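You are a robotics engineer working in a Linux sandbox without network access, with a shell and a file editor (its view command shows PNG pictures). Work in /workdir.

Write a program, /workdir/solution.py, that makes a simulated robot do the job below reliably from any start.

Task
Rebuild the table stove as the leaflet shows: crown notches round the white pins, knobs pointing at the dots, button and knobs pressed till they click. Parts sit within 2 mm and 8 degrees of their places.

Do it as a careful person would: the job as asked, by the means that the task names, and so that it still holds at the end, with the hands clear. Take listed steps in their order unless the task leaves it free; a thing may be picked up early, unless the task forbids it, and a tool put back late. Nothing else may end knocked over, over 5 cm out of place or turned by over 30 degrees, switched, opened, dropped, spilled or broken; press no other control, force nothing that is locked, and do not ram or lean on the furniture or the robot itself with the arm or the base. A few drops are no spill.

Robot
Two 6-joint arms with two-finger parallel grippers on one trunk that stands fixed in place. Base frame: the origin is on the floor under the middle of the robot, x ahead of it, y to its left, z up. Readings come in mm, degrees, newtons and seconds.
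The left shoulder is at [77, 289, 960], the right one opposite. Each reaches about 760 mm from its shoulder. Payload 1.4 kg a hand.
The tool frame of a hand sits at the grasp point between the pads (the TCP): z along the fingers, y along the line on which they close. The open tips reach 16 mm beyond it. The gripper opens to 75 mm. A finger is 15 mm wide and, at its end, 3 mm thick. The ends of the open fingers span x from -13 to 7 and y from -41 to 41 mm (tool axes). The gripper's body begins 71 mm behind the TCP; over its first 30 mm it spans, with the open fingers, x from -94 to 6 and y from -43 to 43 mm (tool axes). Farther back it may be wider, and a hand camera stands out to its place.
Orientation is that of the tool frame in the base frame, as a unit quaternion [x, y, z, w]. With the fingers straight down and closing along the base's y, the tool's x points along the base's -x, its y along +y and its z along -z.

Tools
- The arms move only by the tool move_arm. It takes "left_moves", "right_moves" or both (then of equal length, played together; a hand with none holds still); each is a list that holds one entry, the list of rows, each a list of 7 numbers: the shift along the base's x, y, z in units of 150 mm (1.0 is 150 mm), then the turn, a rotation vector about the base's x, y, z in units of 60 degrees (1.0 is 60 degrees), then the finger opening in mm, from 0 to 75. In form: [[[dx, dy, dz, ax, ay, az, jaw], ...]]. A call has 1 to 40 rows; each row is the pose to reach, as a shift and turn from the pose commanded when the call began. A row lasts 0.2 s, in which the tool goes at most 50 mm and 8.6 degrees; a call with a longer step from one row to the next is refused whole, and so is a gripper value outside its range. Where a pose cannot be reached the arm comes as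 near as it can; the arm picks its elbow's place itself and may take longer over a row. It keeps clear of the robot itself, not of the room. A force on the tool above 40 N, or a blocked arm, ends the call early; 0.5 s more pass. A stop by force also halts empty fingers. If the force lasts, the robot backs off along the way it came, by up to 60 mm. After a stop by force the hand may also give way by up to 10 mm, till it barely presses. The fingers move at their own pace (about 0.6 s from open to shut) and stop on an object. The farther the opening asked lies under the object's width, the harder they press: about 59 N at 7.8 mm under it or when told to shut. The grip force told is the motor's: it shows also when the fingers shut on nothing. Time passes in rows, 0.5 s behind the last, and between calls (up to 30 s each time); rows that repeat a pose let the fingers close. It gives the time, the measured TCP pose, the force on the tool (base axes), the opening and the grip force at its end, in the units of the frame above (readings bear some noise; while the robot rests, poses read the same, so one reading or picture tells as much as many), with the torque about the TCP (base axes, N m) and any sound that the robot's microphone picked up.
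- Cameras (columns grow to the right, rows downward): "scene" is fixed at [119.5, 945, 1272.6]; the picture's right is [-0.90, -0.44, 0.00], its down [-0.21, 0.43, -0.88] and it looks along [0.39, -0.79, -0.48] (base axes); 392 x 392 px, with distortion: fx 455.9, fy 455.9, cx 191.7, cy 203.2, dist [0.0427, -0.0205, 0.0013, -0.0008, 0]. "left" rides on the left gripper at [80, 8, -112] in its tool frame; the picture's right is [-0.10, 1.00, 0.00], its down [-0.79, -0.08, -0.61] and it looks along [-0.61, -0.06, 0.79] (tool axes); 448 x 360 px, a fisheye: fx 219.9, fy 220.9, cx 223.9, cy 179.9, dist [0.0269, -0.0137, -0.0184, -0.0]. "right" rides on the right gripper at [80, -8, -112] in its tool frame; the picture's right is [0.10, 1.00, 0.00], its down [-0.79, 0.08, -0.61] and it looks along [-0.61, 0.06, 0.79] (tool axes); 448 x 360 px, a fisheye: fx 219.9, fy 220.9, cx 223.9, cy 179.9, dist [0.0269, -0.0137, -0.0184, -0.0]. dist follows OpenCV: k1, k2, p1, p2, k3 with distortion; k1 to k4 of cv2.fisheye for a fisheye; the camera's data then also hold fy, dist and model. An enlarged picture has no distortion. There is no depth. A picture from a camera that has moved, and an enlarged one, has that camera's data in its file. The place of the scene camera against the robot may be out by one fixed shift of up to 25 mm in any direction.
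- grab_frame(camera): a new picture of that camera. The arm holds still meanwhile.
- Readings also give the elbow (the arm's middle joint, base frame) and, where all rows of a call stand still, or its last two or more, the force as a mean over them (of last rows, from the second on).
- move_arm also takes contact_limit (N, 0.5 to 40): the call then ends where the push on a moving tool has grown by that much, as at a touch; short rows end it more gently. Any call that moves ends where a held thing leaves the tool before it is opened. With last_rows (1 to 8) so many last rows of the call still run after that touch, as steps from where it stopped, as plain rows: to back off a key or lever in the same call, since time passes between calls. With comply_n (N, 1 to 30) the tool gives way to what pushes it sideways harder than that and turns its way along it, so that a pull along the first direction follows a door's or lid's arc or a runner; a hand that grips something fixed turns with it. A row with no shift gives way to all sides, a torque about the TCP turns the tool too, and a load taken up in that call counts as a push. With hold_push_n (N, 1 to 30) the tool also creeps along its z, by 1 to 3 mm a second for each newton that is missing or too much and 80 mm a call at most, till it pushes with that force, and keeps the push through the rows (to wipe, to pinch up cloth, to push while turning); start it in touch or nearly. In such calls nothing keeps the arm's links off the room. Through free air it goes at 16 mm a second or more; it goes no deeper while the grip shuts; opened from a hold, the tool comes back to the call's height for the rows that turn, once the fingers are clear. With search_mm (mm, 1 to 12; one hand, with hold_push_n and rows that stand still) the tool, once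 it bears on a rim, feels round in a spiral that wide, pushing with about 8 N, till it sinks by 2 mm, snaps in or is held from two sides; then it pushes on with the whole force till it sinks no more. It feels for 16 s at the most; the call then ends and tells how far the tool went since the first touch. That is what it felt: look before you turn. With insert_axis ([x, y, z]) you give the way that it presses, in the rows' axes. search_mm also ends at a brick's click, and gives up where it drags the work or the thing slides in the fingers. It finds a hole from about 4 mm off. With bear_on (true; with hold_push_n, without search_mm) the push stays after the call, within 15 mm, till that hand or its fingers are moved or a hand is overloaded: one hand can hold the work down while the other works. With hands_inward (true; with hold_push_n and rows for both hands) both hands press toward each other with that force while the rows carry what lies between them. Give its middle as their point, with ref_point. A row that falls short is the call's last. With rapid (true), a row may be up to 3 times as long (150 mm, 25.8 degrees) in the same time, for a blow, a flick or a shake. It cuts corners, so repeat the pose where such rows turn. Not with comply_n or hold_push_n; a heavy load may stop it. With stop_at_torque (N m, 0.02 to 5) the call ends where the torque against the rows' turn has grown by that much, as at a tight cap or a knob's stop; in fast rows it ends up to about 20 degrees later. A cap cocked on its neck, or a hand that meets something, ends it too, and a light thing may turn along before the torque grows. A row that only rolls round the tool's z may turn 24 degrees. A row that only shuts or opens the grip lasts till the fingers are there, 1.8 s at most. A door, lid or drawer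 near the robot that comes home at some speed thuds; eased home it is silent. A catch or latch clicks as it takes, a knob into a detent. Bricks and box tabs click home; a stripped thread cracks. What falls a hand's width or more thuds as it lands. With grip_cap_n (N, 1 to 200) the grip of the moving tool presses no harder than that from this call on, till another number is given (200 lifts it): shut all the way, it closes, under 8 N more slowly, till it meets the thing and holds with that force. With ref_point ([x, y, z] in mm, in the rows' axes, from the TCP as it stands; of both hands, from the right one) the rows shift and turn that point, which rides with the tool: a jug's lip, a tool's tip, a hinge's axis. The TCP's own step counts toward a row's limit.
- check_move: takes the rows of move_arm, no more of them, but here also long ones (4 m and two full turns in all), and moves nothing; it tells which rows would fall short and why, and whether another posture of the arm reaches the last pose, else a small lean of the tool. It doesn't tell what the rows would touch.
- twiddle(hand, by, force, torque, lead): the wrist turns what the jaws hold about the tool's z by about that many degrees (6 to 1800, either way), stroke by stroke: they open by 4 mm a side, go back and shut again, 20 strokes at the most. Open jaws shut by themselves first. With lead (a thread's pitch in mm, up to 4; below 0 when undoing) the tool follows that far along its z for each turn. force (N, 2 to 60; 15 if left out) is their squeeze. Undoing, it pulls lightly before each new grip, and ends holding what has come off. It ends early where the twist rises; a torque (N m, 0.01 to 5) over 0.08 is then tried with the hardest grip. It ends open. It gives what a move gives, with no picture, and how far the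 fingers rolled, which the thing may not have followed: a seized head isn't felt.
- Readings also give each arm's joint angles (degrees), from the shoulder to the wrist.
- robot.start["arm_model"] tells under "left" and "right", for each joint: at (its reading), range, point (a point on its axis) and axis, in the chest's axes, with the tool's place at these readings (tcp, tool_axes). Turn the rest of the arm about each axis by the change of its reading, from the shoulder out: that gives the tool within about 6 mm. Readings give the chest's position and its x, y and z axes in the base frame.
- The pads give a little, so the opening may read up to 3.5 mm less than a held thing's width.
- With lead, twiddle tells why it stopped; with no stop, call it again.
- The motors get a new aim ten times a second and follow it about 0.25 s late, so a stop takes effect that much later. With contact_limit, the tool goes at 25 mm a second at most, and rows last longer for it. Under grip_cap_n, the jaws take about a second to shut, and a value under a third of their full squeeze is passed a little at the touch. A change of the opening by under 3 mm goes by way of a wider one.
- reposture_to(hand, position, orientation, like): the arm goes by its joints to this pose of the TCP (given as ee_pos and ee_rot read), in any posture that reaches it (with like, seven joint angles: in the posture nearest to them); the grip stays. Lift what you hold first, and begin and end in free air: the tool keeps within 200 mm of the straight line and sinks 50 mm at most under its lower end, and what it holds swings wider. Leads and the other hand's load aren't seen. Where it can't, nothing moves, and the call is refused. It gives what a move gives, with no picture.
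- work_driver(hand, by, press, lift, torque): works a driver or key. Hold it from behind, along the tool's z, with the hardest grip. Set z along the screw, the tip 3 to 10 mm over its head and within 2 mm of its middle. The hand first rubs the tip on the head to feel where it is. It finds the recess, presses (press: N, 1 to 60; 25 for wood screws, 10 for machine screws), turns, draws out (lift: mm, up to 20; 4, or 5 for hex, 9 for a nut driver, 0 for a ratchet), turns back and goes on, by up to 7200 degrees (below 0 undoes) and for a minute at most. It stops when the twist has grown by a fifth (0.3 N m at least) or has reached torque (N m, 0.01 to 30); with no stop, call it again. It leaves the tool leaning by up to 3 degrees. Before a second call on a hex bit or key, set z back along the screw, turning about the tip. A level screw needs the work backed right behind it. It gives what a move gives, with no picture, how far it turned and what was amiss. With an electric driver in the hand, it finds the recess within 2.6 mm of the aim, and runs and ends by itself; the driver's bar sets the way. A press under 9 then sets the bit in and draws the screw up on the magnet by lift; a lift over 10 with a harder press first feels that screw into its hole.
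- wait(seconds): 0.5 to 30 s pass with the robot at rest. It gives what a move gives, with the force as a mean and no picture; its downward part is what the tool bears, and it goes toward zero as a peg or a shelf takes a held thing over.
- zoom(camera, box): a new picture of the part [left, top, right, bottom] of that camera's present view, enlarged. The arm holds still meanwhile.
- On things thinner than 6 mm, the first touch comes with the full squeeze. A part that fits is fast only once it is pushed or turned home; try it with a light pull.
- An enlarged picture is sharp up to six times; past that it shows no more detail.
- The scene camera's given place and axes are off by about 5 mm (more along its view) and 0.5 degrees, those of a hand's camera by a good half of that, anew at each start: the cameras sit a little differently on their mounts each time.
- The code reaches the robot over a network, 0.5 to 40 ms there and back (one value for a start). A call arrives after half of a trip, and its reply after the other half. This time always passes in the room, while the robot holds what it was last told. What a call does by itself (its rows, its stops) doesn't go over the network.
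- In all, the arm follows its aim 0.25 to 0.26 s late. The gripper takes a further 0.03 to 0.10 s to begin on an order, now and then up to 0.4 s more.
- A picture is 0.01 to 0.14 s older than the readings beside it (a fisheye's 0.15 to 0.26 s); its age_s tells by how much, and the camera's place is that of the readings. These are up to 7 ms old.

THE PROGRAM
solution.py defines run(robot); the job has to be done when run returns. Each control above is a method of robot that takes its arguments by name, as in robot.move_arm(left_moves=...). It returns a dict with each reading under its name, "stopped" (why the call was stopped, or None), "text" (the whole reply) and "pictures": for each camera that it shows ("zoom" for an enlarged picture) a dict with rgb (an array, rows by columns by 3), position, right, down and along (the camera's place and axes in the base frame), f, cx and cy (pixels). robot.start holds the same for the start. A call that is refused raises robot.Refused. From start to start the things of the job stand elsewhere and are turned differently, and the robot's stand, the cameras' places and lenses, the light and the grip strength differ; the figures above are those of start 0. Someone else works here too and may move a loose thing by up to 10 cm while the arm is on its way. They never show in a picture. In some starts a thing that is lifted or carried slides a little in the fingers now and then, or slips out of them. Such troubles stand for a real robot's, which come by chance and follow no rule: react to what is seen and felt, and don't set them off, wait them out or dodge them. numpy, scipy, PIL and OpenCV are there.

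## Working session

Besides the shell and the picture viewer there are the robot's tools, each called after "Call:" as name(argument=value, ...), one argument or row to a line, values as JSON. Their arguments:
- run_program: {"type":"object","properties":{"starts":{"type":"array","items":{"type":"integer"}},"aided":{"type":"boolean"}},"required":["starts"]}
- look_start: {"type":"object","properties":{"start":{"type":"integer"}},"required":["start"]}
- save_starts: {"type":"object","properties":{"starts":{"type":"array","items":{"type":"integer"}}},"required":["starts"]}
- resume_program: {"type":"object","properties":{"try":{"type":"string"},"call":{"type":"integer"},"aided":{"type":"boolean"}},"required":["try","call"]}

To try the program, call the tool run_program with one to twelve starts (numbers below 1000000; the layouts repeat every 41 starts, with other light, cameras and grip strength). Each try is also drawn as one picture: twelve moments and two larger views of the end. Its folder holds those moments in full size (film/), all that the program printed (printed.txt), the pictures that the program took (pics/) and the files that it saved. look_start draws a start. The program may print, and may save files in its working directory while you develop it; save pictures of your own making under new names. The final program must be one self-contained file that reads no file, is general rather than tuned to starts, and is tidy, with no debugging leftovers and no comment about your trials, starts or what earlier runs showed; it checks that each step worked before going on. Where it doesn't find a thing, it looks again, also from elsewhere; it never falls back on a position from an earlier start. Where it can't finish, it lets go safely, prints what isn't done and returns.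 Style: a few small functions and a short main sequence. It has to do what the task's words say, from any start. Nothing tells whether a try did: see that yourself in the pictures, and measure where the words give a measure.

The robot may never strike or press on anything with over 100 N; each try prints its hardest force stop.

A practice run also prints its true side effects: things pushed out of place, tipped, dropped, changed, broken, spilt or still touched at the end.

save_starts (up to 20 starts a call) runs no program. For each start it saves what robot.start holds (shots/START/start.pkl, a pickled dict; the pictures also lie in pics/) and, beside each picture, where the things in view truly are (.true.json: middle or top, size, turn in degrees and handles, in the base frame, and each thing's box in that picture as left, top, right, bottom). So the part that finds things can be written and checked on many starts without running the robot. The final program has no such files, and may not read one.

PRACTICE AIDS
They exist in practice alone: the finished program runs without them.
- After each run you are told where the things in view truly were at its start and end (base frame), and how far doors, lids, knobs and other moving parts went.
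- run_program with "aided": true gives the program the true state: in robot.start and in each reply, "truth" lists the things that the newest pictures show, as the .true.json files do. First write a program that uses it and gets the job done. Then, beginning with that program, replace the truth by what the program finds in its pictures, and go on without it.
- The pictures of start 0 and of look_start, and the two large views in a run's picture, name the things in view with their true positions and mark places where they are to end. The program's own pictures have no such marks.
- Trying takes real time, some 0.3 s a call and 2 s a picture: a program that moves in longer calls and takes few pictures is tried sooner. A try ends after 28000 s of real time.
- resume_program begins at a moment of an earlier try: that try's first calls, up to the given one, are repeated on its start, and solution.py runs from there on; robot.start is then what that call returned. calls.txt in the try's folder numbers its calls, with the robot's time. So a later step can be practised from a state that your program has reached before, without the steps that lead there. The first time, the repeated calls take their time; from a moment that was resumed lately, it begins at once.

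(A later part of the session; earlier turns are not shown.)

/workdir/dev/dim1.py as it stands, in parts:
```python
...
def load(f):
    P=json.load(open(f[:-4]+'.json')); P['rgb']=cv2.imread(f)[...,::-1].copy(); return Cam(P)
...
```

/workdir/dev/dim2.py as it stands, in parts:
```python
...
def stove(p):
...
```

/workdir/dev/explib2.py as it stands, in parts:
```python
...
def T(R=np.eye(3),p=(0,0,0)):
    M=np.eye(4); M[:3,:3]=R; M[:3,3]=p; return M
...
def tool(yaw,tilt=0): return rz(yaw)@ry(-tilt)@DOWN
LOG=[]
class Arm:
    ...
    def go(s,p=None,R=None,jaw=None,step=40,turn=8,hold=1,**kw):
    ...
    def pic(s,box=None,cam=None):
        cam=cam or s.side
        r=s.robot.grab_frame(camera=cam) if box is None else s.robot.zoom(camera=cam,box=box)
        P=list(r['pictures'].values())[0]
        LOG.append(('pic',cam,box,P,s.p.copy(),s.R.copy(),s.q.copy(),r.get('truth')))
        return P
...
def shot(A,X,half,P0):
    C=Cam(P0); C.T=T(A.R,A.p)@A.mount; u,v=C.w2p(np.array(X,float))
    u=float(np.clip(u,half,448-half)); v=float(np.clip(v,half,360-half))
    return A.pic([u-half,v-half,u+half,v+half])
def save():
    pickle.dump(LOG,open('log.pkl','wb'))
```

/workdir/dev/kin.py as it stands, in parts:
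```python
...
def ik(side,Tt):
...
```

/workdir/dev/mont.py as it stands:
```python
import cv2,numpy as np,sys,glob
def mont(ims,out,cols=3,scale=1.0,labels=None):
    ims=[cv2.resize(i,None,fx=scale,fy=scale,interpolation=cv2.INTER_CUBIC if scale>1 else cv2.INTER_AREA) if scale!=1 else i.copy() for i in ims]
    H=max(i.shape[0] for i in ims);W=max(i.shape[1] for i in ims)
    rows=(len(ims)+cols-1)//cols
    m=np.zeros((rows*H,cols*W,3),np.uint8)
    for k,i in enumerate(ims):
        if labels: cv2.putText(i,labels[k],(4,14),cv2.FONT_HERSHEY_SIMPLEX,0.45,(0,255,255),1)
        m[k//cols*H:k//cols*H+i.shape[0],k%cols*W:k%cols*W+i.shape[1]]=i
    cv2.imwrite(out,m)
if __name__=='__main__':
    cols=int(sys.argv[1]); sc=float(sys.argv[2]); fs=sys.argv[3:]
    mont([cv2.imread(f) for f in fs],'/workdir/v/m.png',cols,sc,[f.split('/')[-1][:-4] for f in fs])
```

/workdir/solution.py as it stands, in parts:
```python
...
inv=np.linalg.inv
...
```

View /workdir/v/m.png

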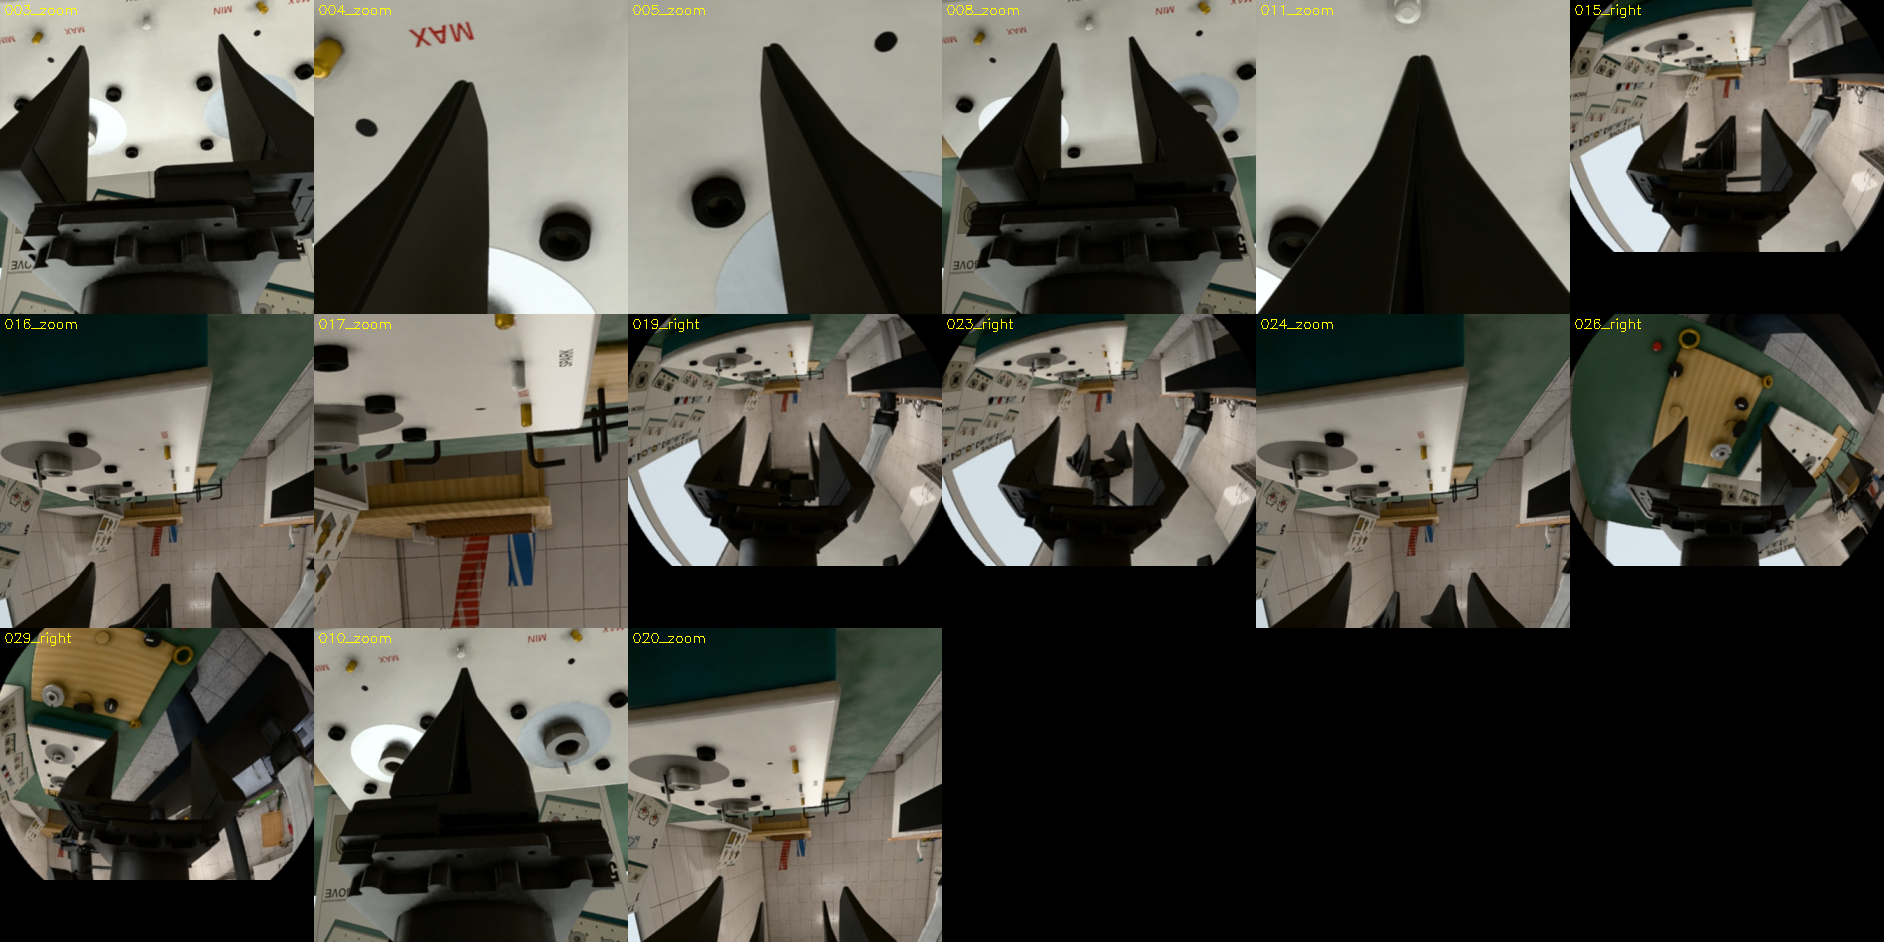

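```bash
cd /workdir/dev; cat > fr1.py <<'EOF'
from kin import *
for run in ['009_start26']:
    L=pickle.load(open(f'/workdir/runs/{run}/log.pkl','rb'))
    M=[e for e in L if e[0]=='move' and e[1]=='left' and abs(e[2][0]-480)<7]
    P=np.array([e[4]['left_ee_pos'] for e in M]); C=np.array([e[2] for e in M]); off=(P-C)[:48].mean(0)
    Rs=[Rot.from_quat(e[4]['left_ee_rot']).as_matrix() for e in M]
    for e,p,c,R in zip(M,P,C,Rs):
        qc=ik('left',T(e[3],c+off))[0]; q=ik('left',T(R,p))[0]
        print(c-C[0],p-c-off,np.delete(e[4]['left_joint angles'],2)-qc)
EOF
python3 fr1.py
```

```text
[0. 0. 0.] [0.13 0.36 1.16] [-0.01 -0.24  0.19 -0.05  0.16  0.17]
[1. 0. 0.] [-0.27  0.46  0.46] [-0.07 -0.29  0.4  -0.32  0.17  0.21]
[2. 0. 0.] [0.23 0.26 1.16] [-0.03 -0.34  0.32 -0.29  0.17  0.25]
[3. 0. 0.] [0.53 0.16 0.76] [ 0.01 -0.28  0.34 -0.36  0.18  0.19]
[4. 0. 0.] [ 0.13 -0.44  0.56] [ 0.05 -0.23  0.26 -0.33  0.19  0.33]
[5. 0. 0.] [-0.07  0.46  1.06] [-0.01 -0.38  0.38 -0.2   0.19  0.17]
[6. 0. 0.] [ 0.63 -0.34  1.66] [ 0.03 -0.23  0.01 -0.08  0.2   0.21]
[5. 0. 0.] [-0.17 -0.14  0.16] [ 0.09  0.02  0.08 -0.    0.19  0.17]
[4. 0. 0.] [-0.77  0.36  0.16] [ 0.05 -0.03  0.06  0.07  0.19  0.13]
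[3. 0. 0.] [-0.27 -0.24  0.06] [ 0.11  0.12 -0.16  0.24  0.18  0.09]
[2. 0. 0.] [-0.67 -0.14 -0.24] [0.07 0.06 0.02 0.01 0.17 0.05]
[1. 0. 0.] [ 0.43 -0.44 -1.14] [ 0.13  0.31 -0.3   0.08  0.17  0.11]
[0. 0. 0.] [-0.07  0.06 -0.84] [ 0.09  0.16 -0.01 -0.05  0.16  0.07]
[-1.  0.  0.] [-0.27  0.06 -1.14] [ 0.05 -0.    0.18 -0.18  0.15  0.03]
[-2.  0.  0.] [-0.67  0.76 -0.84] [ 0.01 -0.06  0.37 -0.22  0.15 -0.01]
[-3.  0.  0.] [-0.77  0.06 -0.94] [ 0.07 -0.12  0.37 -0.16  0.14  0.05]
[0. 0. 0.] [-0.07  0.36  0.36] [-0.01 -0.34  0.59 -0.45  0.16  0.17]
[0. 1. 0.] [ 0.93 -0.04  0.66] [ 0.01 -0.06  0.05 -0.19  0.18  0.19]
[0. 2. 0.] [ 0.33 -0.04 -0.44] [ 0.03 -0.08  0.32 -0.34  0.2   0.21]
[0. 3. 0.] [ 0.23 -0.34 -0.44] [ 0.05 -0.    0.18 -0.19  0.22  0.23]
[0. 4. 0.] [ 0.53 -0.64 -0.24] [ 0.07  0.08  0.05 -0.13  0.24  0.24]
[0. 5. 0.] [ 0.43 -0.34 -0.04] [ 0.1   0.05 -0.08 -0.08  0.16  0.26]
[0. 6. 0.] [ 0.33  0.16 -0.54] [ 0.02  0.03  0.09 -0.13  0.18  0.28]
[0. 5. 0.] [ 0.13  0.46 -0.94] [-0.    0.05  0.12 -0.18  0.16  0.16]
[0. 4. 0.] [ 0.03  0.96 -0.94] [-0.03 -0.02  0.25 -0.23  0.14  0.04]
[0. 3. 0.] [ 0.63  0.66 -0.14] [-0.05 -0.1   0.18 -0.29  0.22  0.03]
[0. 2. 0.] [ 0.23  0.86 -0.24] [-0.07 -0.18  0.32 -0.34  0.2  -0.09]
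[0. 1. 0.] [0.33 0.26 0.26] [ 0.01 -0.26  0.35 -0.39  0.18 -0.01]
[0. 0. 0.] [0.53 0.26 0.86] [-0.01 -0.24  0.19 -0.35  0.16 -0.03]
[ 0. -1.  0.] [0.23 0.16 0.86] [-0.02 -0.33  0.33 -0.3   0.14 -0.05]
[ 0. -2.  0.] [ 0.43 -0.14  0.86] [ 0.06 -0.21  0.17 -0.26  0.12  0.04]
[ 0. -3.  0.] [0.83 0.16 1.16] [-0.06 -0.09 -0.09 -0.12  0.1  -0.08]
[0. 0. 0.] [-0.47 -0.04 -0.84] [ 0.09 -0.04  0.19 -0.15  0.16  0.17]
[0. 0. 1.] [-0.67 -0.64 -1.34] [ 0.19 -0.01  0.36 -0.26  0.16  0.27]
[0. 0. 2.] [ 0.33 -0.64 -0.94] [ 0.09  0.02  0.24 -0.36  0.16  0.17]
[0. 0. 3.] [ 0.33 -0.54 -0.74] [ 0.09  0.05  0.12 -0.27  0.16  0.17]
[0. 0. 4.] [ 0.43 -0.54 -0.54] [ 0.09  0.08 -0.   -0.18  0.16  0.17]
[0. 0. 5.] [ 0.53 -0.54 -0.54] [ 0.09  0.11 -0.02 -0.19  0.16  0.17]
[0. 0. 6.] [-0.37 -0.54 -1.04] [ 0.09  0.03  0.26 -0.3   0.16  0.17]
[0. 0. 5.] [-0.37 -0.54  0.16] [ 0.09 -0.09  0.08 -0.09  0.16  0.17]
[0. 0. 4.] [-0.47 -0.44 -0.34] [ 0.09 -0.02  0.2  -0.08  0.16  0.17]
[0. 0. 3.] [-0.87 -0.04 -0.74] [ 0.09 -0.15  0.42 -0.17  0.16  0.17]
[0. 0. 2.] [-0.37  0.16  0.06] [-0.01 -0.08  0.24 -0.06  0.16  0.17]
[0. 0. 1.] [-1.07  0.26 -0.54] [-0.01 -0.21  0.46 -0.16  0.16  0.17]
[0. 0. 0.] [-0.57  0.36  0.26] [-0.01 -0.14  0.29 -0.15  0.16  0.17]
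[ 0.  0. -1.] [-0.57  0.36  1.26] [-0.01 -0.18  0.12  0.06  0.16  0.17]
[ 0.  0. -2.] [-0.37 -0.54  1.26] [ 0.09 -0.21  0.04  0.06  0.16  0.17]
[ 0.  0. -3.] [ 0.33 -0.14  1.26] [-0.01 -0.05 -0.13  0.07  0.06  0.17]
[0. 0. 0.] [ 0.43 -0.44  0.16] [-0.01 -0.04  0.09 -0.25  0.16  0.17]
[  0.   0. -40.] [0.23 0.76 2.36] [-0.11 -0.39  0.13  0.05  0.16  0.07]
[0. 0. 0.] [-0.57  1.06 -0.74] [-0.11 -0.24  0.59 -0.45  0.06  0.07]
[  0.   0. -40.] [-0.07  0.66  1.36] [-0.01 -0.39  0.33 -0.15  0.06  0.07]
[0. 0. 0.] [ 0.23 -0.14 -0.54] [-0.01  0.06 -0.01 -0.15  0.16  0.07]
[  0.   0. -10.] [0.53 0.26 1.76] [-0.01 -0.21 -0.09 -0.01  0.06  0.07]
[  0.   0. -20.] [0.53 0.36 1.86] [-0.11 -0.26 -0.03 -0.01  0.06  0.07]
[  0.   0. -30.] [ 0.63 -0.44  1.86] [ 0.09 -0.09 -0.16  0.04  0.06  0.07]
[  0.   0. -40.] [ 0.53 -0.14  2.06] [-0.01 -0.19 -0.07  0.05  0.16  0.07]
[0. 0. 0.] [-0.07 -0.74 -1.74] [ 0.09 -0.04  0.59 -0.55  0.16  0.17]
[  0.   0. -40.] [0.23 0.46 2.06] [-0.01 -0.39  0.23 -0.15  0.06  0.07]
```

```bash
cd /workdir; cat > dev/e6.py <<'EOF'
def run(robot):
    L=Arm(robot,'left'); R=Arm(robot,'right')
    LOG.append(('start',{k:v for k,v in robot.start.items()}))
    PR=robot.start['pictures']['right']
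    L.go([350,90,880],tool(0,0),jaw=0)
    Rr=tool(85,72); p=np.array([330,-60,1010]); print(ik('right',T(Rr,p)))
    R.go(p,Rr); R.pic(); shot(R,[345,90,890],40,PR); shot(R,[300,90,985],70,PR)
    L.go(R=tool(-70,0),jaw=40); R.pic(); shot(R,[350,90,890],40,PR); shot(R,[330,130,985],70,PR)
    L.go(R=tool(70,0)); R.pic(); shot(R,[350,90,890],40,PR); shot(R,[330,30,985],80,PR)
    R.go([330,-300,980],tool(0,0)); R.go([230,-230,950],tool(90,0)); R.pic(); R.pic(cam='scene')
    L.go([240,250,950],tool(-90,0)); L.pic()
    for x in (220,200,180,160,140):
        r=robot.check_move(right_moves=[[[(x-230)/150,0,0,0,0,0,75],[(x-230)/150,0,-180/150,0,0,0,75]]]); print(x,r['text'])
    R.go([300,-230,950],tool(0,0))
    for x in (280,260,240,220,200):
        r=robot.check_move(right_moves=[[[(x-300)/150,0,0,0,0,0,75],[(x-300)/150,0,-180/150,0,0,0,75]]]); print(x,r['text'],list(r))
    print(robot.start['arm_model'])
    save()
EOF
cat dev/explib2.py dev/e6.py > solution.py
```

```text
(no output)
```

Call:
run_program(
  starts=[8],
)

```text
start 8: the program ran to its end; ended at 27 s after 30 calls; force stops 0; side effects: none; picture: runs/010_start8/film.png
truly, at the start (base frame, mm): table stove middle [394.0, 135.0, 784.0], turned -86.0 degrees; large burner crown middle [479.0, -148.0, 761.0], turned -28.0 degrees; large flame ring middle [286.0, -366.0, 745.0], turned 78.0 degrees; large stove cap middle [502.0, -240.0, 754.0], turned 87.0 degrees; stove pan support middle [458.0, 544.0, 771.0], turned 94.0 degrees; small burner crown middle [463.0, -347.0, 753.0], turned -3.0 degrees; small flame ring middle [281.0, -92.0, 753.0], turned 14.0 degrees; small stove cap middle [327.0, -291.0, 754.0], turned 45.0 degrees; stove pan support middle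 [255.0, 464.0, 775.0], turned 82.0 degrees; stove knob middle [232.0, -121.0, 758.0], turned -15.0 degrees; stove knob middle [188.0, -208.0, 750.0], turned -77.0 degrees; spark button middle [238.0, -241.0, 756.0], turned -169.0 degrees; burner board middle [360.0, -195.0, 747.0], turned -90.0 degrees; stove leaflet middle [656.0, 118.0, 873.0], turned -90.0 degrees; support board middle [375.0, 447.0, 744.0], turned -92.0 degrees
truly, at the end (base frame, mm): table stove middle [394.0, 135.0, 784.0], turned -86.0 degrees; large burner crown middle [479.0, -148.0, 761.0], turned -28.0 degrees; large flame ring middle [286.0, -366.0, 745.0], turned 78.0 degrees; large stove cap middle [502.0, -240.0, 754.0], turned 87.0 degrees; stove pan support middle [458.0, 544.0, 771.0], turned 94.0 degrees; small flame ring middle [281.0, -92.0, 753.0], turned 14.0 degrees; small stove cap middle [327.0, -291.0, 754.0], turned 45.0 degrees; stove pan support middle [255.0, 464.0, 775.0], turned 82.0 degrees; stove knob middle [232.0, -121.0, 758.0], turned -15.0 degrees; stove knob middle [188.0, -208.0, 750.0], turned -77.0 degrees; spark button middle [238.0, -241.0, 756.0], turned -169.0 degrees; burner board middle [360.0, -195.0, 747.0], turned -90.0 degrees; support board middle [375.0, 447.0, 744.0], turned -92.0 degrees; stove leaflet middle [656.0, 118.0, 873.0], turned -90.0 degrees
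o clear posture reaches the last pose from here)
180 right hand would fall short: row 2 (row 2: the arm would meet the robot's body; short by 107.0 mm and 0.0 degrees; no clear posture reaches the last pose from here)
160 right hand would fall short: row 2 (row 2: the arm would meet the robot's body; short by 107.0 mm and 0.0 degrees; no clear posture reaches the last pose from here)
140 right hand would fall short: row 2 (row 2: the arm would meet the robot's body; short by 154.0 mm and 0.0 degrees; no clear posture reaches the last pose from here)
280 every row is in reach ['stopped', 'text', 'every row is in reach', 'pictures']
260 every row is in reach ['stopped', 'text', 'every row is in reach', 'pictures']
240 every row is in reach ['stopped', 'text', 'every row is in reach', 'pictures']
220 every row is in reach ['stopped', 'text', 'every row is in reach', 'pictures']
200 right hand would fall short: row 2 (row 2: the arm would meet the robot's body; short by 75.0 mm and 0.0 degrees; another posture of the arm reaches the last pose) ['stopped', 'text', 'right hand would fall short', 'pictures']
{'left': {'at': [32.4, 18.39, 0.0, 81.31, 80.58, 90.02, 32.27], 'range': [[-148.0, 173.0], [-88.0, 118.0], [0.0, 0.0], [2.0, 175.0], [-88.0, 88.0], [2.0, 178.0], [-118.0, 118.0]], 'point': [[60.0, 300.0, -40.9], [76.9, 289.3, 0.0], [76.9, 289.3, 0.0], [147.2, 244.6, 250.5], [359.6, 109.8, 268.4], [392.7, 88.9, 194.2], [359.2, 110.1, 159.1]], 'axis': [[0.0, 0.0, -1.0], [0.5359, 0.8443, 0.0], [0.0, 0.0, 0.0], [0.5359, 0.8443, 0.0], [0.5359, 0.8443, 0.0], [0.8443, -0.5359, -0.005], [0.004, -0.003, 1.0]], 'slides': [False, False, False, False, False, False, False], 'tcp': [314.7, 110.6, 28.2], 'tool_axes': [[-1.0, 0.0023, 0.004], [0.0023, 1.0, 0.003], [-0.004, 0.003, -1.0]]}, 'right':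 {'at': [28.68, 11.56, 0.0, 89.96, 78.31, 89.82, 28.48], 'range': [[-148.0, 173.0], [-88.0, 118.0], [0.0, 0.0], [2.0, 175.0], [-88.0, 88.0], [2.0, 178.0], [-118.0, 118.0]], 'point': [[60.0, -300.0, -40.9], [77.5, -290.4, 0.0], [77.5, -290.4, 0.0], [124.0, -265.0, 258.6], [345.1, -144.0, 268.5], [380.0, -125.0, 194.6], [345.3, -143.8, 159.2]], 'axis': [[0.0, 0.0, 1.0], [-0.4799, 0.8774, 0.0], [0.0, 0.0, 0.0], [-0.4799, 0.8774, 0.0], [-0.4799, 0.8774, 0.0], [-0.8773, -0.4799, -0.0029], [0.001, 0.0042, -1.0]], 'slides': [False, False, False, False, False, False, False], 'tcp': [301.5, -143.4, 28.1], 'tool_axes': [[-1.0, -0.0035, -0.001], [-0.0035, 1.0, 0.0042], [0.001, 0.0042, -1.0]]}}
```

```bash
cd /workdir; head -12 runs/010_start8/printed.txt | cut -c1-250; python3 dev/mont.py 4 1 $(ls runs/010_start8/pics/*.png | tail -n +4)
```

```text
(array([ 20.47, -10.08, 130.42,   6.73,  30.84, -32.97]), np.float64(245.0166002387743))
220 right hand would fall short: row 2 (row 2: the arm would meet the robot's body; short by 51.0 mm and 0.0 degrees; no clear posture reaches the last pose from here; it does with the tool turned by [-11.0, 11.0, 0.0] degrees about the base axes)
200 right hand would fall short: row 2 (row 2: the arm would meet the robot's body; short by 107.0 mm and 0.0 degrees; no clear posture reaches the last pose from here)
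180 right hand would fall short: row 2 (row 2: the arm would meet the robot's body; short by 107.0 mm and 0.0 degrees; no clear posture reaches the last pose from here)
160 right hand would fall short: row 2 (row 2: the arm would meet the robot's body; short by 107.0 mm and 0.0 degrees; no clear posture reaches the last pose from here)
140 right hand would fall short: row 2 (row 2: the arm would meet the robot's body; short by 154.0 mm and 0.0 degrees; no clear posture reaches the last pose from here)
280 every row is in reach ['stopped', 'text', 'every row is in reach', 'pictures']
260 every row is in reach ['stopped', 'text', 'every row is in reach', 'pictures']
240 every row is in reach ['stopped', 'text', 'every row is in reach', 'pictures']
220 every row is in reach ['stopped', 'text', 'every row is in reach', 'pictures']
200 right hand would fall short: row 2 (row 2: the arm would meet the robot's body; short by 75.0 mm and 0.0 degrees; another posture of the arm reaches the last pose) ['stopped', 'text', 'right hand would fall short', 'pictures']
{'left': {'at': [32.4, 18.39, 0.0, 81.31, 80.58, 90.02, 32.27], 'range': [[-148.0, 173.0], [-88.0, 118.0], [0.0, 0.0], [2.0, 175.0], [-88.0, 88.0], [2.0, 178.0], [-118.0, 118.0]], 'point': [[60.0, 300.0, -40.9], [76.9, 289.3, 0.0], [76.9, 289.3, 0.0]
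```

View /workdir/v/m.png

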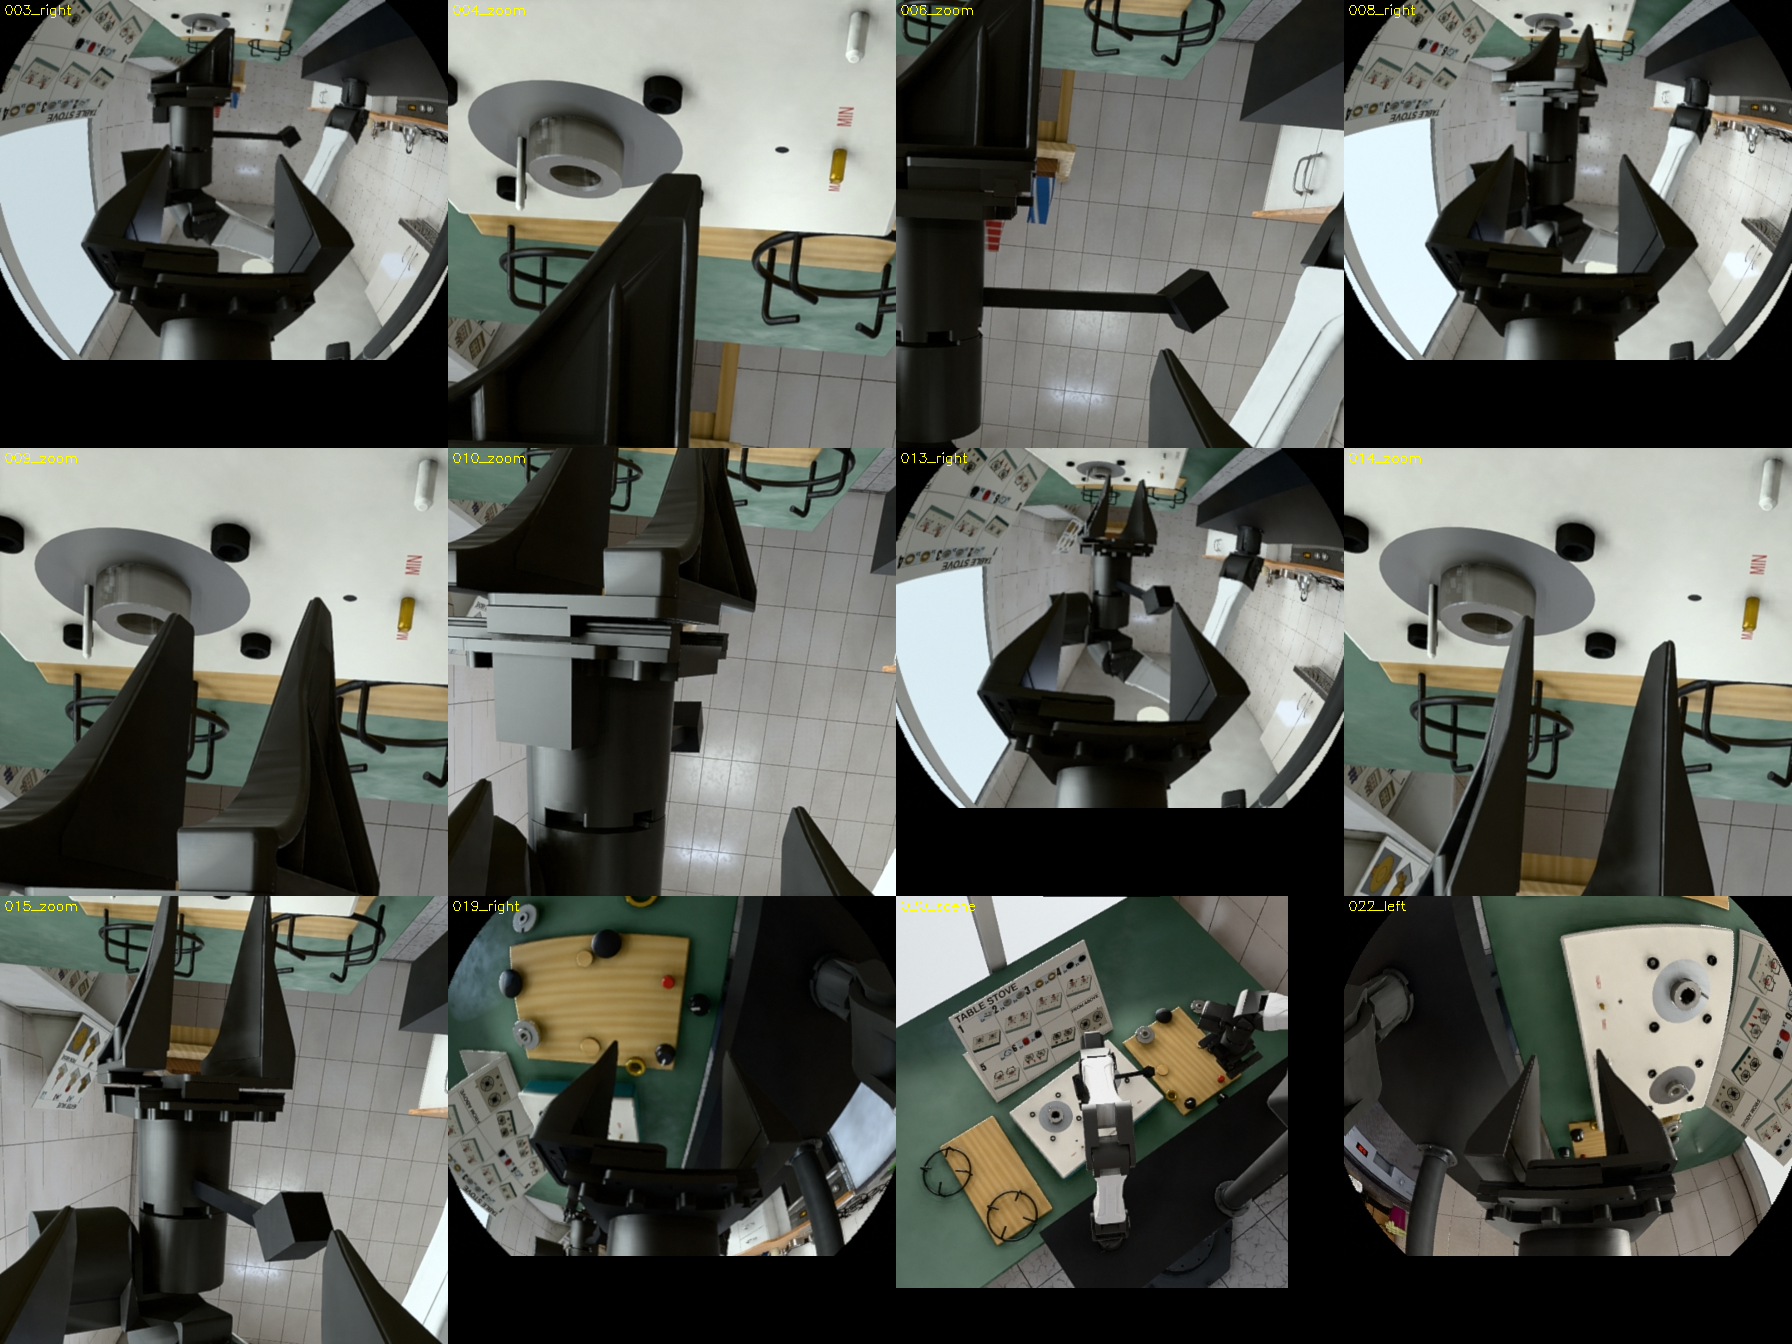

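```bash
cd /workdir
cd dev; time python3 cal2.py | tail -28; cat ../runs/010_start8/pics/004_zoom.json; python3 - <<'EOF'
import pickle
L=pickle.load(open('/workdir/runs/010_start8/log.pkl','rb'))
for e in L:
    if e[0]=='pic': print({k:v for k,v in e[3].items() if k!='rgb'}); break
print([ (k,v) for k,v in L[1][4].items() if k!='text'])
EOF
```

```text
 [ -0.     0.17 -12.15  11.29  -1.07   0.  ]
 [  0.     0.     0.     0.     0.     0.  ]
 [  0.     0.     0.     0.     0.     0.  ]]
off+g+b rms [5.76 4.71 7.3  2.28 2.95 1.78] 31
[-2.87 -6.62 -6.85 16.12]
[[  0.82  -2.06  -4.85   3.03   0.47  -4.2 ]
 [  0.     0.13   0.7    0.68   0.46  -0.  ]
 [ -0.02  -0.02   0.07   0.11  -0.11  -0.05]
 [  0.     0.    -0.    -0.    -0.     0.  ]
 [ -2.3    5.35  47.     5.74  -0.95  -0.7 ]
 [ -0.    -0.16 -10.49  14.42  -1.44   0.  ]
 [ -0.18   0.78  -0.59   0.42  -0.08  -0.76]
 [  0.     0.     0.     0.     0.     0.  ]]
off+g+b+cam rms [4.04 3.45 7.14 2.41 2.34 1.21] 31
[  0.5   -0.64   0.71 -15.86]
[[ -0.03   1.1   -1.22  -0.29   0.49  -3.43]
 [  0.    -0.02   0.44   0.46   2.9   -0.  ]
 [  0.     0.     0.04  -0.02  -0.    -0.04]
 [ -0.72   1.26  -0.8   -0.51 -11.12   4.62]
 [ -2.97  12.52  39.07   2.41   1.46   3.82]
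 [ -0.    -0.46  -8.96  12.67   3.15  -0.  ]
 [ -0.16   0.5   -0.92   0.34  -0.15  -0.69]
 [ -0.26   8.77  -3.86 -18.38  -1.8    0.39]]
[[ 0.    7.36  5.2   0.65  0.1  -0.  ]
 [ 0.    8.45  4.9   0.18  0.13 -0.  ]
 [ 0.    9.42  5.26  0.55  0.09 -0.  ]
 [ 0.   11.38  4.66  0.25  0.03  0.  ]
 [ 0.   10.56  4.96  0.28 -0.21 -0.  ]]
{"position": [326.8, -190.6, 969.6], "right": [-0.9942, 0.057, -0.0916], "down": [-0.1053, -0.3274, 0.939], "along": [0.0237, 0.9432, 0.3315], "f": 782.6, "cx": 207.3, "cy": 812.4, "age_s": 0.162}{'position': array([ 326.8, -190.6,  969.6]), 'right': array([-0.9942,  0.0571, -0.0916]), 'down': array([-0.1052, -0.3274,  0.939 ]), 'along': array([0.0238, 0.9432, 0.3315]), 'f': 219.9, 'cx': 223.9, 'cy': 179.9, 'fy': 220.9, 'dist': array([ 0.0269, -0.0137, -0.0184, -0.    ]), 'model': 'fisheye', 'age_s': 0.175}
[('stopped', None), ('clock', 1.4), ('left_ee_pos', [350.4, 92.1, 880.0]), ('left_ee_rot', [-0.001, 1.0, 0.0, 0.001]), ('left_contact_force', [1.3, -0.9, -0.4]), ('left_wrist_torque', [0.01, 0.01, 0.01]), ('left_finger_gap', 0.0), ('left_finger_force', 41.0), ('left_joint angles', [31.9, 29.7, 0.0, 89.9, 60.3, 90.0, 32.0]), ('left_elbow', [189.9, 217.3, 1187.9]), ('right_ee_pos', [301.4, -143.3, 988.2]), ('right_ee_rot', [-0.002, 1.0, 0.002, 0.001]), ('right_contact_force', [0.5, -0.3, -0.5]), ('right_wrist_torque', [0.02, 0.01, 0.01]), ('right_finger_gap', 75.0), ('right_finger_force', 0.1), ('right_joint angles', [28.7, 11.6, 0.0, 90.0, 78.3, 89.8, 28.5]), ('right_elbow', [119.6, -266.6, 1218.8]), ("left joints allow a turn about the tool's z of", [160.0, -80.0]), ('chest position', [-0.0, 0.1, 960.2]), ('chest axes', [[1.0, 0.0, 0.0], [0.0, 1.0, 0.0], [0.0, 0.0, 1.0]])]
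real	3m56.728s
user	3m49.102s
sys	0m0.488s
```

```bash
mkdir -p /workdir/src; cd /workdir/src; cat > s1_geo.py <<'EOF'
"""Rebuilds the table stove in the leaflet's order: crowns, flame rings, caps, pan supports, button and knobs.

Each arm is first calibrated on pictures of the stove. Every part is then found by fitting its shape to the hand
camera's pictures, measured again in the fingers, set on its seat and checked there. Units: mm, degrees, newtons.
Poses are 4 x 4 matrices; most functions also take arrays of them.
"""
from dataclasses import dataclass

import cv2
import numpy as np
from numpy.linalg import inv, norm
from scipy.optimize import least_squares
from scipy.spatial.transform import Rotation


# ---------------------------------------------------------------- geometry

def sin(degrees):
    return np.sin(np.radians(degrees))


def cos(degrees):
    return np.cos(np.radians(degrees))


def angle(y, x):
    return np.degrees(np.arctan2(y, x))


def unit(v):
    return v / (norm(v, axis=-1, keepdims=True) + 1e-12)


def shift(x, y, z):
    pose = np.zeros(np.broadcast(x, y, z).shape + (4, 4)) + np.eye(4)
    pose[..., 0, 3], pose[..., 1, 3], pose[..., 2, 3] = x, y, z
    return pose


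def turn(axis, degrees):
    i, j = {"x": (1, 2), "y": (2, 0), "z": (0, 1)}[axis]
    pose = np.zeros(np.shape(degrees) + (4, 4)) + np.eye(4)
    pose[..., i, i] = pose[..., j, j] = cos(degrees)
    pose[..., j, i], pose[..., i, j] = sin(degrees), -sin(degrees)
    return pose


def pose_of(rotation, position):
    pose = shift(*np.moveaxis(np.asarray(position, float), -1, 0))
    pose[..., :3, :3] = rotation.as_matrix()
    return pose


def from_twist(twist):
    """The pose for six numbers: a rotation vector, then a shift."""
    return pose_of(Rotation.from_rotvec(twist[..., :3], degrees=True), twist[..., 3:])


def to_twist(pose):
    return np.concatenate([Rotation.from_matrix(pose[..., :3, :3]).as_rotvec(degrees=True), pose[..., :3, 3]], -1)


def apply(pose, points):
    points = np.asarray(points, float)
    origin = pose[..., :3, 3] if points.ndim == 1 else pose[..., None, :3, 3]
    return points @ np.swapaxes(pose[..., :3, :3], -1, -2) + origin


def apart(a, b):
    """Distance and angle between two poses."""
    twist = to_twist(inv(a) @ b)
    return norm(twist[3:]), norm(twist[:3])


def lean(pose):
    """Angle between a pose's z axis and the vertical."""
    return np.degrees(np.arccos(np.clip(pose[..., 2, 2], -1, 1)))


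def heading(pose):
    return angle(pose[..., 1, 0] - pose[..., 0, 1], pose[..., 0, 0] + pose[..., 1, 1])


def raised(pose, height):
    return shift(0, 0, height) @ pose


EOF
cat > s2_kin.py <<'EOF'
# ---------------------------------------------------------------- the arm's kinematics

UPPER_ARM, FOREARM, ELBOW_OFFSET = 264.0, np.hypot(245, 60), angle(60, 245)
JOINT_LOW = np.array([-140, -80, 29, -85, -84, -115])
JOINT_HIGH = np.array([140, 112, 168, 85, 84, 115])
FINGERS_DOWN = turn("y", 180)


def forward(foot, joints):
    """Tool pose for the six joint angles of the arm that stands at foot."""
    swing, shoulder, elbow, wrist, yaw, roll = np.moveaxis(joints, -1, 0)
    forearm, pitch = shoulder + elbow - ELBOW_OFFSET, shoulder + elbow + wrist - 90
    out = 20 + UPPER_ARM * sin(shoulder) + FOREARM * sin(forearm) + 74.2 * cos(pitch)
    up = UPPER_ARM * cos(shoulder) + FOREARM * cos(forearm) - 74.2 * sin(pitch)
    hand = turn("y", pitch) @ turn("z", yaw) @ turn("x", roll) @ turn("y", 90) @ shift(44, 0, 166.2)
    return shift(*foot) @ turn("z", swing) @ shift(out, 0, up) @ hand


def inverse(foot, tool):
    """Joint angles for a tool pose. Beyond its reach the elbow comes out straight, which is outside its limits."""
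    x, y, z = np.moveaxis(apply(tool, [-44, 0, -166.2]) - foot, -1, 0)
    swing = angle(y, x)
    hand = turn("z", -swing) @ tool
    pitch, yaw = angle(-hand[..., 2, 2], hand[..., 0, 2]), np.degrees(np.arcsin(np.clip(hand[..., 1, 2], -1, 1)))
    rest = turn("z", -yaw) @ turn("y", -pitch) @ hand
    out, up = np.hypot(x, y) - 20 - 74.2 * cos(pitch), z + 74.2 * sin(pitch)
    cosine = (out ** 2 + up ** 2 - UPPER_ARM ** 2 - FOREARM ** 2) / (2 * UPPER_ARM * FOREARM)
    bend = np.degrees(np.arccos(np.clip(cosine, -1, 1)))
    shoulder = angle(out, up) - angle(FOREARM * sin(bend), UPPER_ARM + FOREARM * cos(bend))
    elbow = bend + ELBOW_OFFSET
    roll = angle(rest[..., 2, 1], rest[..., 1, 1])
    return np.stack([swing, shoulder, elbow, pitch + 90 - shoulder - elbow, yaw, roll], -1)


def sag(flaws, joints):
    """What the joints' true angles have beyond their readings: six offsets and a give under the arm's weight."""
    _, shoulder, elbow, wrist, yaw, _ = np.moveaxis(joints, -1, 0)
    pitch = shoulder + elbow + wrist - 90
    at_wrist = cos(pitch) * (0.9 + 0.45 * cos(yaw))
    at_elbow = at_wrist + 4.7 * sin(shoulder + elbow - ELBOW_OFFSET)
    at_shoulder = at_elbow + 7.7 * sin(shoulder)
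    torques = np.stack([0 * yaw, at_shoulder, at_elbow, at_wrist, -0.45 * sin(pitch) * sin(yaw), 0 * yaw], -1)
    return flaws[:6] + torques * np.r_[0, flaws[6:10], 0]


EOF
cat > s3_shape.py <<'EOF'
# ---------------------------------------------------------------- shapes

class Shape:
    """The edges that a camera sees of a thing.

    bodies: (x, y, profile) of turned solids, each profile a loop of (radius, height) corners.
    marks: lines of points drawn on the thing.  wires: (radius, line of points) of round rods.
    """

    def __init__(self, bodies=(), marks=(), wires=(), notch=0.0):
        rims, walls, slabs = [np.empty((0, 6))], [], []
        for x, y, profile in bodies:
            profile = np.array(profile, float)
            for (r0, z0), (r1, z1) in zip(profile, np.roll(profile, -1, 0)):
                if r0 > 0:
                    a = np.linspace(0, 360, int(np.clip(4 * r0, 12, 72)), endpoint=False)
                    rim = np.c_[x + r0 * cos(a), y + r0 * sin(a), z0 + 0 * a, -sin(a), cos(a), 0 * a]
                    rims.append(rim[(abs(rim[:, 1]) >= notch) | (rim[:, 0] < 0.8 * profile[:, 0].max())])
                if r0 > 0 and z1 - z0 > 3:
                    walls += [(x, y, r0 + t * (r1 - r0), z0 + t * (z1 - z0), (r1 - r0) / (z1 - z0), side)
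                              for t in np.linspace(0.2, 0.8, int((z1 - z0) / 2)) for side in (1, -1)]
            slabs += [(x, y, *slab) for slab in self.slices(profile)]
        self.marks = np.vstack([np.empty((0, 6))] + [self.sample(line, 1.0) for line in marks])
        self.wires = np.vstack([np.empty((0, 7))] + [np.insert(self.sample(line, 3.0), 6, r, 1) for r, line in wires])
        self.rims = np.vstack(rims)
        self.walls, self.slabs = np.reshape(walls, (-1, 6)).T, np.reshape(slabs, (-1, 6)).T
        self.points = np.vstack([self.rims[:, :3], self.wires[:, :3]])

    @staticmethod
    def sample(line, gap):
        """Points along a line, each with the line's direction."""
        line = np.array(line, float)
        return np.array([np.r_[a + (b - a) * (k + 0.5) / n, unit(b - a)] for a, b in zip(line, line[1:])
                         for n in [max(1, round(norm(b - a) / gap))] for k in range(n)])

    @staticmethod
    def slices(profile):
        """Flat rings (inner and outer radius, bottom, top) that fill a turned solid."""
        (r0, z0), (r1, z1) = profile.T, np.roll(profile, -1, 0).T
        levels = np.unique(z0)
        for low, high in zip(levels, levels[1:]):
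            k = (z0 < (low + high) / 2) != (z1 < (low + high) / 2)
            radii = np.array([np.sort(r0[k] + (z - z0[k]) / (z1[k] - z0[k]) * (r1[k] - r0[k])) for z in (low, high)])
            yield radii[:, 0].max() + 0.05 if radii[:, 0].any() else -1, radii[:, -1].min() - 0.05, low + 0.02, high - 0.02

    def hidden(self, points, eye):
        x, y, inner, outer, low, high = self.slabs
        ray = eye - points + 1e-6
        x, y, dx, dy = points[:, :1] - x, points[:, 1:2] - y, ray[:, :1], ray[:, 1:2]
        a, b = (low - points[:, 2:]) / ray[:, 2:], (high - points[:, 2:]) / ray[:, 2:]
        enter, leave = np.maximum(np.minimum(a, b), 0), np.minimum(np.maximum(a, b), 1)
        nearest = np.clip(-(x * dx + y * dy) / (dx * dx + dy * dy), enter, leave)
        r0, r1, r = ((x + t * dx) ** 2 + (y + t * dy) ** 2 for t in (enter, leave, nearest))
        return ((leave > enter) & (r < outer * abs(outer)) & (np.maximum(r0, r1) > inner * abs(inner))).any(1)

    def edges(self, eye):
        """Rows of point and direction for the edges and outlines seen from eye."""
        x, y, r, z, slope, side = self.walls
        grazing = (r + slope * (eye[2] - z)) / np.hypot(eye[0] - x, eye[1] - y)
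        a = angle(eye[1] - y, eye[0] - x) + side * np.degrees(np.arccos(np.clip(grazing, -1, 1)))
        walls = np.c_[x + r * cos(a), y + r * sin(a), z, slope * cos(a), slope * sin(a), 1 + 0 * a][abs(grazing) < 0.95]
        across = unit(np.cross(self.wires[:, 3:6], eye - self.wires[:, :3])) * self.wires[:, 6:]
        wires = [self.wires[:, :6] + sign * np.c_[across, 0 * across] for sign in (1, -1)]
        edges = np.vstack([self.rims, walls, self.marks, *wires])
        return edges[~self.hidden(edges[:, :3], eye)]


EOF
cat > s5_view.py <<'EOF'
# ---------------------------------------------------------------- fitting shapes to pictures

class View:
    """An enlarged picture and the place of the camera that took it."""

    def __init__(self, picture, pose):
        self.rgb, self.pose, self.eye = np.asarray(picture["rgb"]), pose, pose[:3, 3]
        self.focal, self.centre = picture["f"], np.array([picture["cx"], picture["cy"]])
        self.tones = cv2.GaussianBlur(np.sqrt(self.rgb.astype(np.float32) + 8), (0, 0), 0.7)
        self.clear = np.pad(np.ones(np.array(self.rgb.shape[:2]) - 6, np.uint8), 3)

    def project(self, points):
        local = apply(inv(self.pose), points)
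        return self.centre + self.focal * local[..., :2] / np.maximum(local[..., 2:], 1.0)

    def onto(self, pixels, height):
        """Where the rays through these pixels meet a level plane."""
        flat = (np.asarray(pixels, float) - self.centre) / self.focal
        rays = np.concatenate([flat, np.ones_like(flat[..., :1])], -1) @ self.pose[:3, :3].T
        return self.eye + rays * (height - self.eye[2]) / np.minimum(rays[..., 2:], -1e-3)

    def scale(self, point):
        """Pixels per mm at a point."""
        return self.focal / max(apply(inv(self.pose), point)[2], 1.0)

    def cover(self, points):
        """Leaves what lies behind these points out of later fits."""
        hull = cv2.convexHull(np.clip(self.project(points), -9000, 9000).astype(np.int32))
        cv2.fillConvexPoly(self.clear, hull, 0)
        cv2.polylines(self.clear, [hull], True, 0, 5)

    def shows(self, pixels):
        u, v = np.clip(np.round(pixels), 0, np.array(self.clear.shape[::-1]) - 1).astype(int).T
        return self.clear[v, u].T > 0

    def trace(self, pose, edges):
        """Pixels of a thing's edge points, and the unit normals of the edges there."""
        pixels = self.project(apply(pose, edges[:, :3]))
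        along = unit(self.project(apply(pose, edges[:, :3] + 0.1 * edges[:, 3:])) - pixels)
        return pixels, along[:, ::-1] * [1, -1]

    def steps(self, pixels, normals, offsets):
        """How sharply the colour changes across each edge, at these offsets from it."""
        pitch = offsets[1] - offsets[0]
        across = pixels[:, None] + np.r_[offsets[0] - pitch, offsets, offsets[-1] + pitch][:, None] * normals[:, None]
        along = (normals[:, ::-1] * [1, -1])[:, None]
        tones = sum(cv2.remap(self.tones, (across + k * along).astype(np.float32), None, cv2.INTER_LINEAR,
                              borderMode=cv2.BORDER_REPLICATE) for k in (-1.5, 0, 1.5)) / 3
        return norm(tones[:, 2:] - tones[:, :-2], axis=2) / (2 * pitch)

    def nearest_edges(self, pixels, normals, reach):
        """Offset to the likeliest edge within reach pixels of each point, and how much that edge counts."""
        pitch = max(0.5, reach / 10)
        offsets = np.arange(-np.ceil(reach / pitch) - 1, np.ceil(reach / pitch) + 2) * pitch
        steps = self.steps(pixels, normals, offsets)
        before, peak, after = steps[:, :-2], steps[:, 1:-1], steps[:, 2:]
        merit = ((peak >= before) & (peak > after)) * np.minimum(peak, 0.6) * np.exp(-1.4 * (offsets[1:-1] / reach) ** 2)
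        best = np.arange(len(pixels)), merit.argmax(1)
        fine = 0.5 * (before - after)[best] / np.minimum((before - 2 * peak + after)[best], -1e-6)
        weight = np.clip((peak[best] - 0.07) / 0.3, 0, 1) * (merit[best] > 0) * self.shows(pixels)
        return offsets[1:-1][best[1]] + pitch * np.clip(fine, -0.5, 0.5), weight


@dataclass
class Fit:
    pose: np.ndarray
    score: float            # share of the visible edges that the picture bears out
    seen: float             # share of the edges that is in view
    certainty: np.ndarray   # inverse covariance of a twist in the thing's own frame


def refine(view, shape, pose, reaches, leeway, expected=None):
    """Draws a shape's edges onto the picture's, in rounds of shrinking reach (pixels).

    leeway: how far (six numbers, as a twist) the pose may well lie from the expected one.
    """
    expected = pose if expected is None else expected
    prior = np.diag(1 / np.square(leeway, dtype=float))
    for k, reach in enumerate(reaches):
        if k % 3 == 0:
            edges = shape.edges(apply(inv(pose), view.eye))
            points = edges[:, :3]
        pixels, normals = view.trace(pose, edges)
        offsets, weights = view.nearest_edges(pixels, normals, reach)
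        slopes = np.stack([((view.project(apply(pose, points + 0.01 * axis)) - pixels) * normals).sum(1) / 0.01
                           for axis in np.eye(3)], 1)
        slopes = np.c_[np.radians(np.cross(points, slopes)), slopes]
        pull, twist, spread = prior @ to_twist(inv(expected) @ pose), np.zeros(6), 0.3 * reach
        for _ in range(5):
            trust = weights / (spread ** 2 + (offsets - slopes @ twist) ** 2) / 4
            certainty = slopes.T @ (trust[:, None] * slopes) + prior
            twist = np.linalg.solve(certainty, slopes.T @ (trust * offsets) - pull)
        pose = pose @ from_twist(twist)
    shown = view.shows(pixels)
    score = (weights * np.exp(-0.5 * ((offsets - slopes @ twist) / 0.6) ** 2)).sum() / max(shown.sum(), 30)
    return Fit(pose, score, shown.mean(), certainty)


EOF
cat > ../dev/build.sh <<'EOF'
#!/bin/bash
# usage: build.sh [extra files appended]; makes dev/sol.py (library) and solution.py
cd /workdir; cat src/s*.py > dev/sol.py; cat src/s*.py "$@" > solution.py
EOF
chmod +x ../dev/build.sh; ../dev/build.sh
cd ../dev; cat > t1.py <<'EOF'
from sol import *
import pickle,time,kin
L=pickle.load(open('/workdir/runs/006_start26/log.pkl','rb'))
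for e in [e for e in L if e[0]=='pic' and e[1]!='scene'][::8]:
    foot=np.array([60,300 if e[1]=='left' else -300,960.]); T=kin.T(e[5],e[4]); q=inverse(foot,T)
    print(q,e[6],abs(forward(foot,q)-T).max())
q=np.random.rand(20000,6)*60; t=time.time(); T=forward(foot,q); print(time.time()-t); inverse(foot,T); print(time.time()-t)
t=time.time()
for i in range(100): forward(foot,q[0])
print((time.time()-t)/100)
EOF
python3 t1.py
```

```text
[ -4.74  16.18 106.01  28.37 -15.86  25.9 ] [  4.7  16.2   0.  106.1  28.3  74.1 -25.9] 1.1368683772161603e-13
[-19.67  48.02  41.59  86.36   3.76 -42.3 ] [19.7 48.1  0.  41.5 86.4 93.8 42.2] 1.1368683772161603e-13
[-33.21  49.84  40.46  78.54   6.69 -30.59] [33.2 49.8  0.  40.5 78.5 96.7 30.6] 1.1368683772161603e-13
[ 44.07  49.61  52.17  53.89   9.26 -19.98] [ 44.1  49.7   0.   52.   54.   80.8 -20. ] 2.2737367544323206e-13
[48.79 50.51 52.28 54.77 -9.16 20.61] [48.8 50.5  0.  52.2 54.8 99.1 20.6] 1.4210854715202004e-14
[43.92 53.14 37.93 71.55 -5.34 30.79] [43.9 53.2  0.  37.9 71.6 95.4 30.8] 1.1368683772161603e-13
0.06001543998718262
0.13402891159057617
0.0003641843795776367
```

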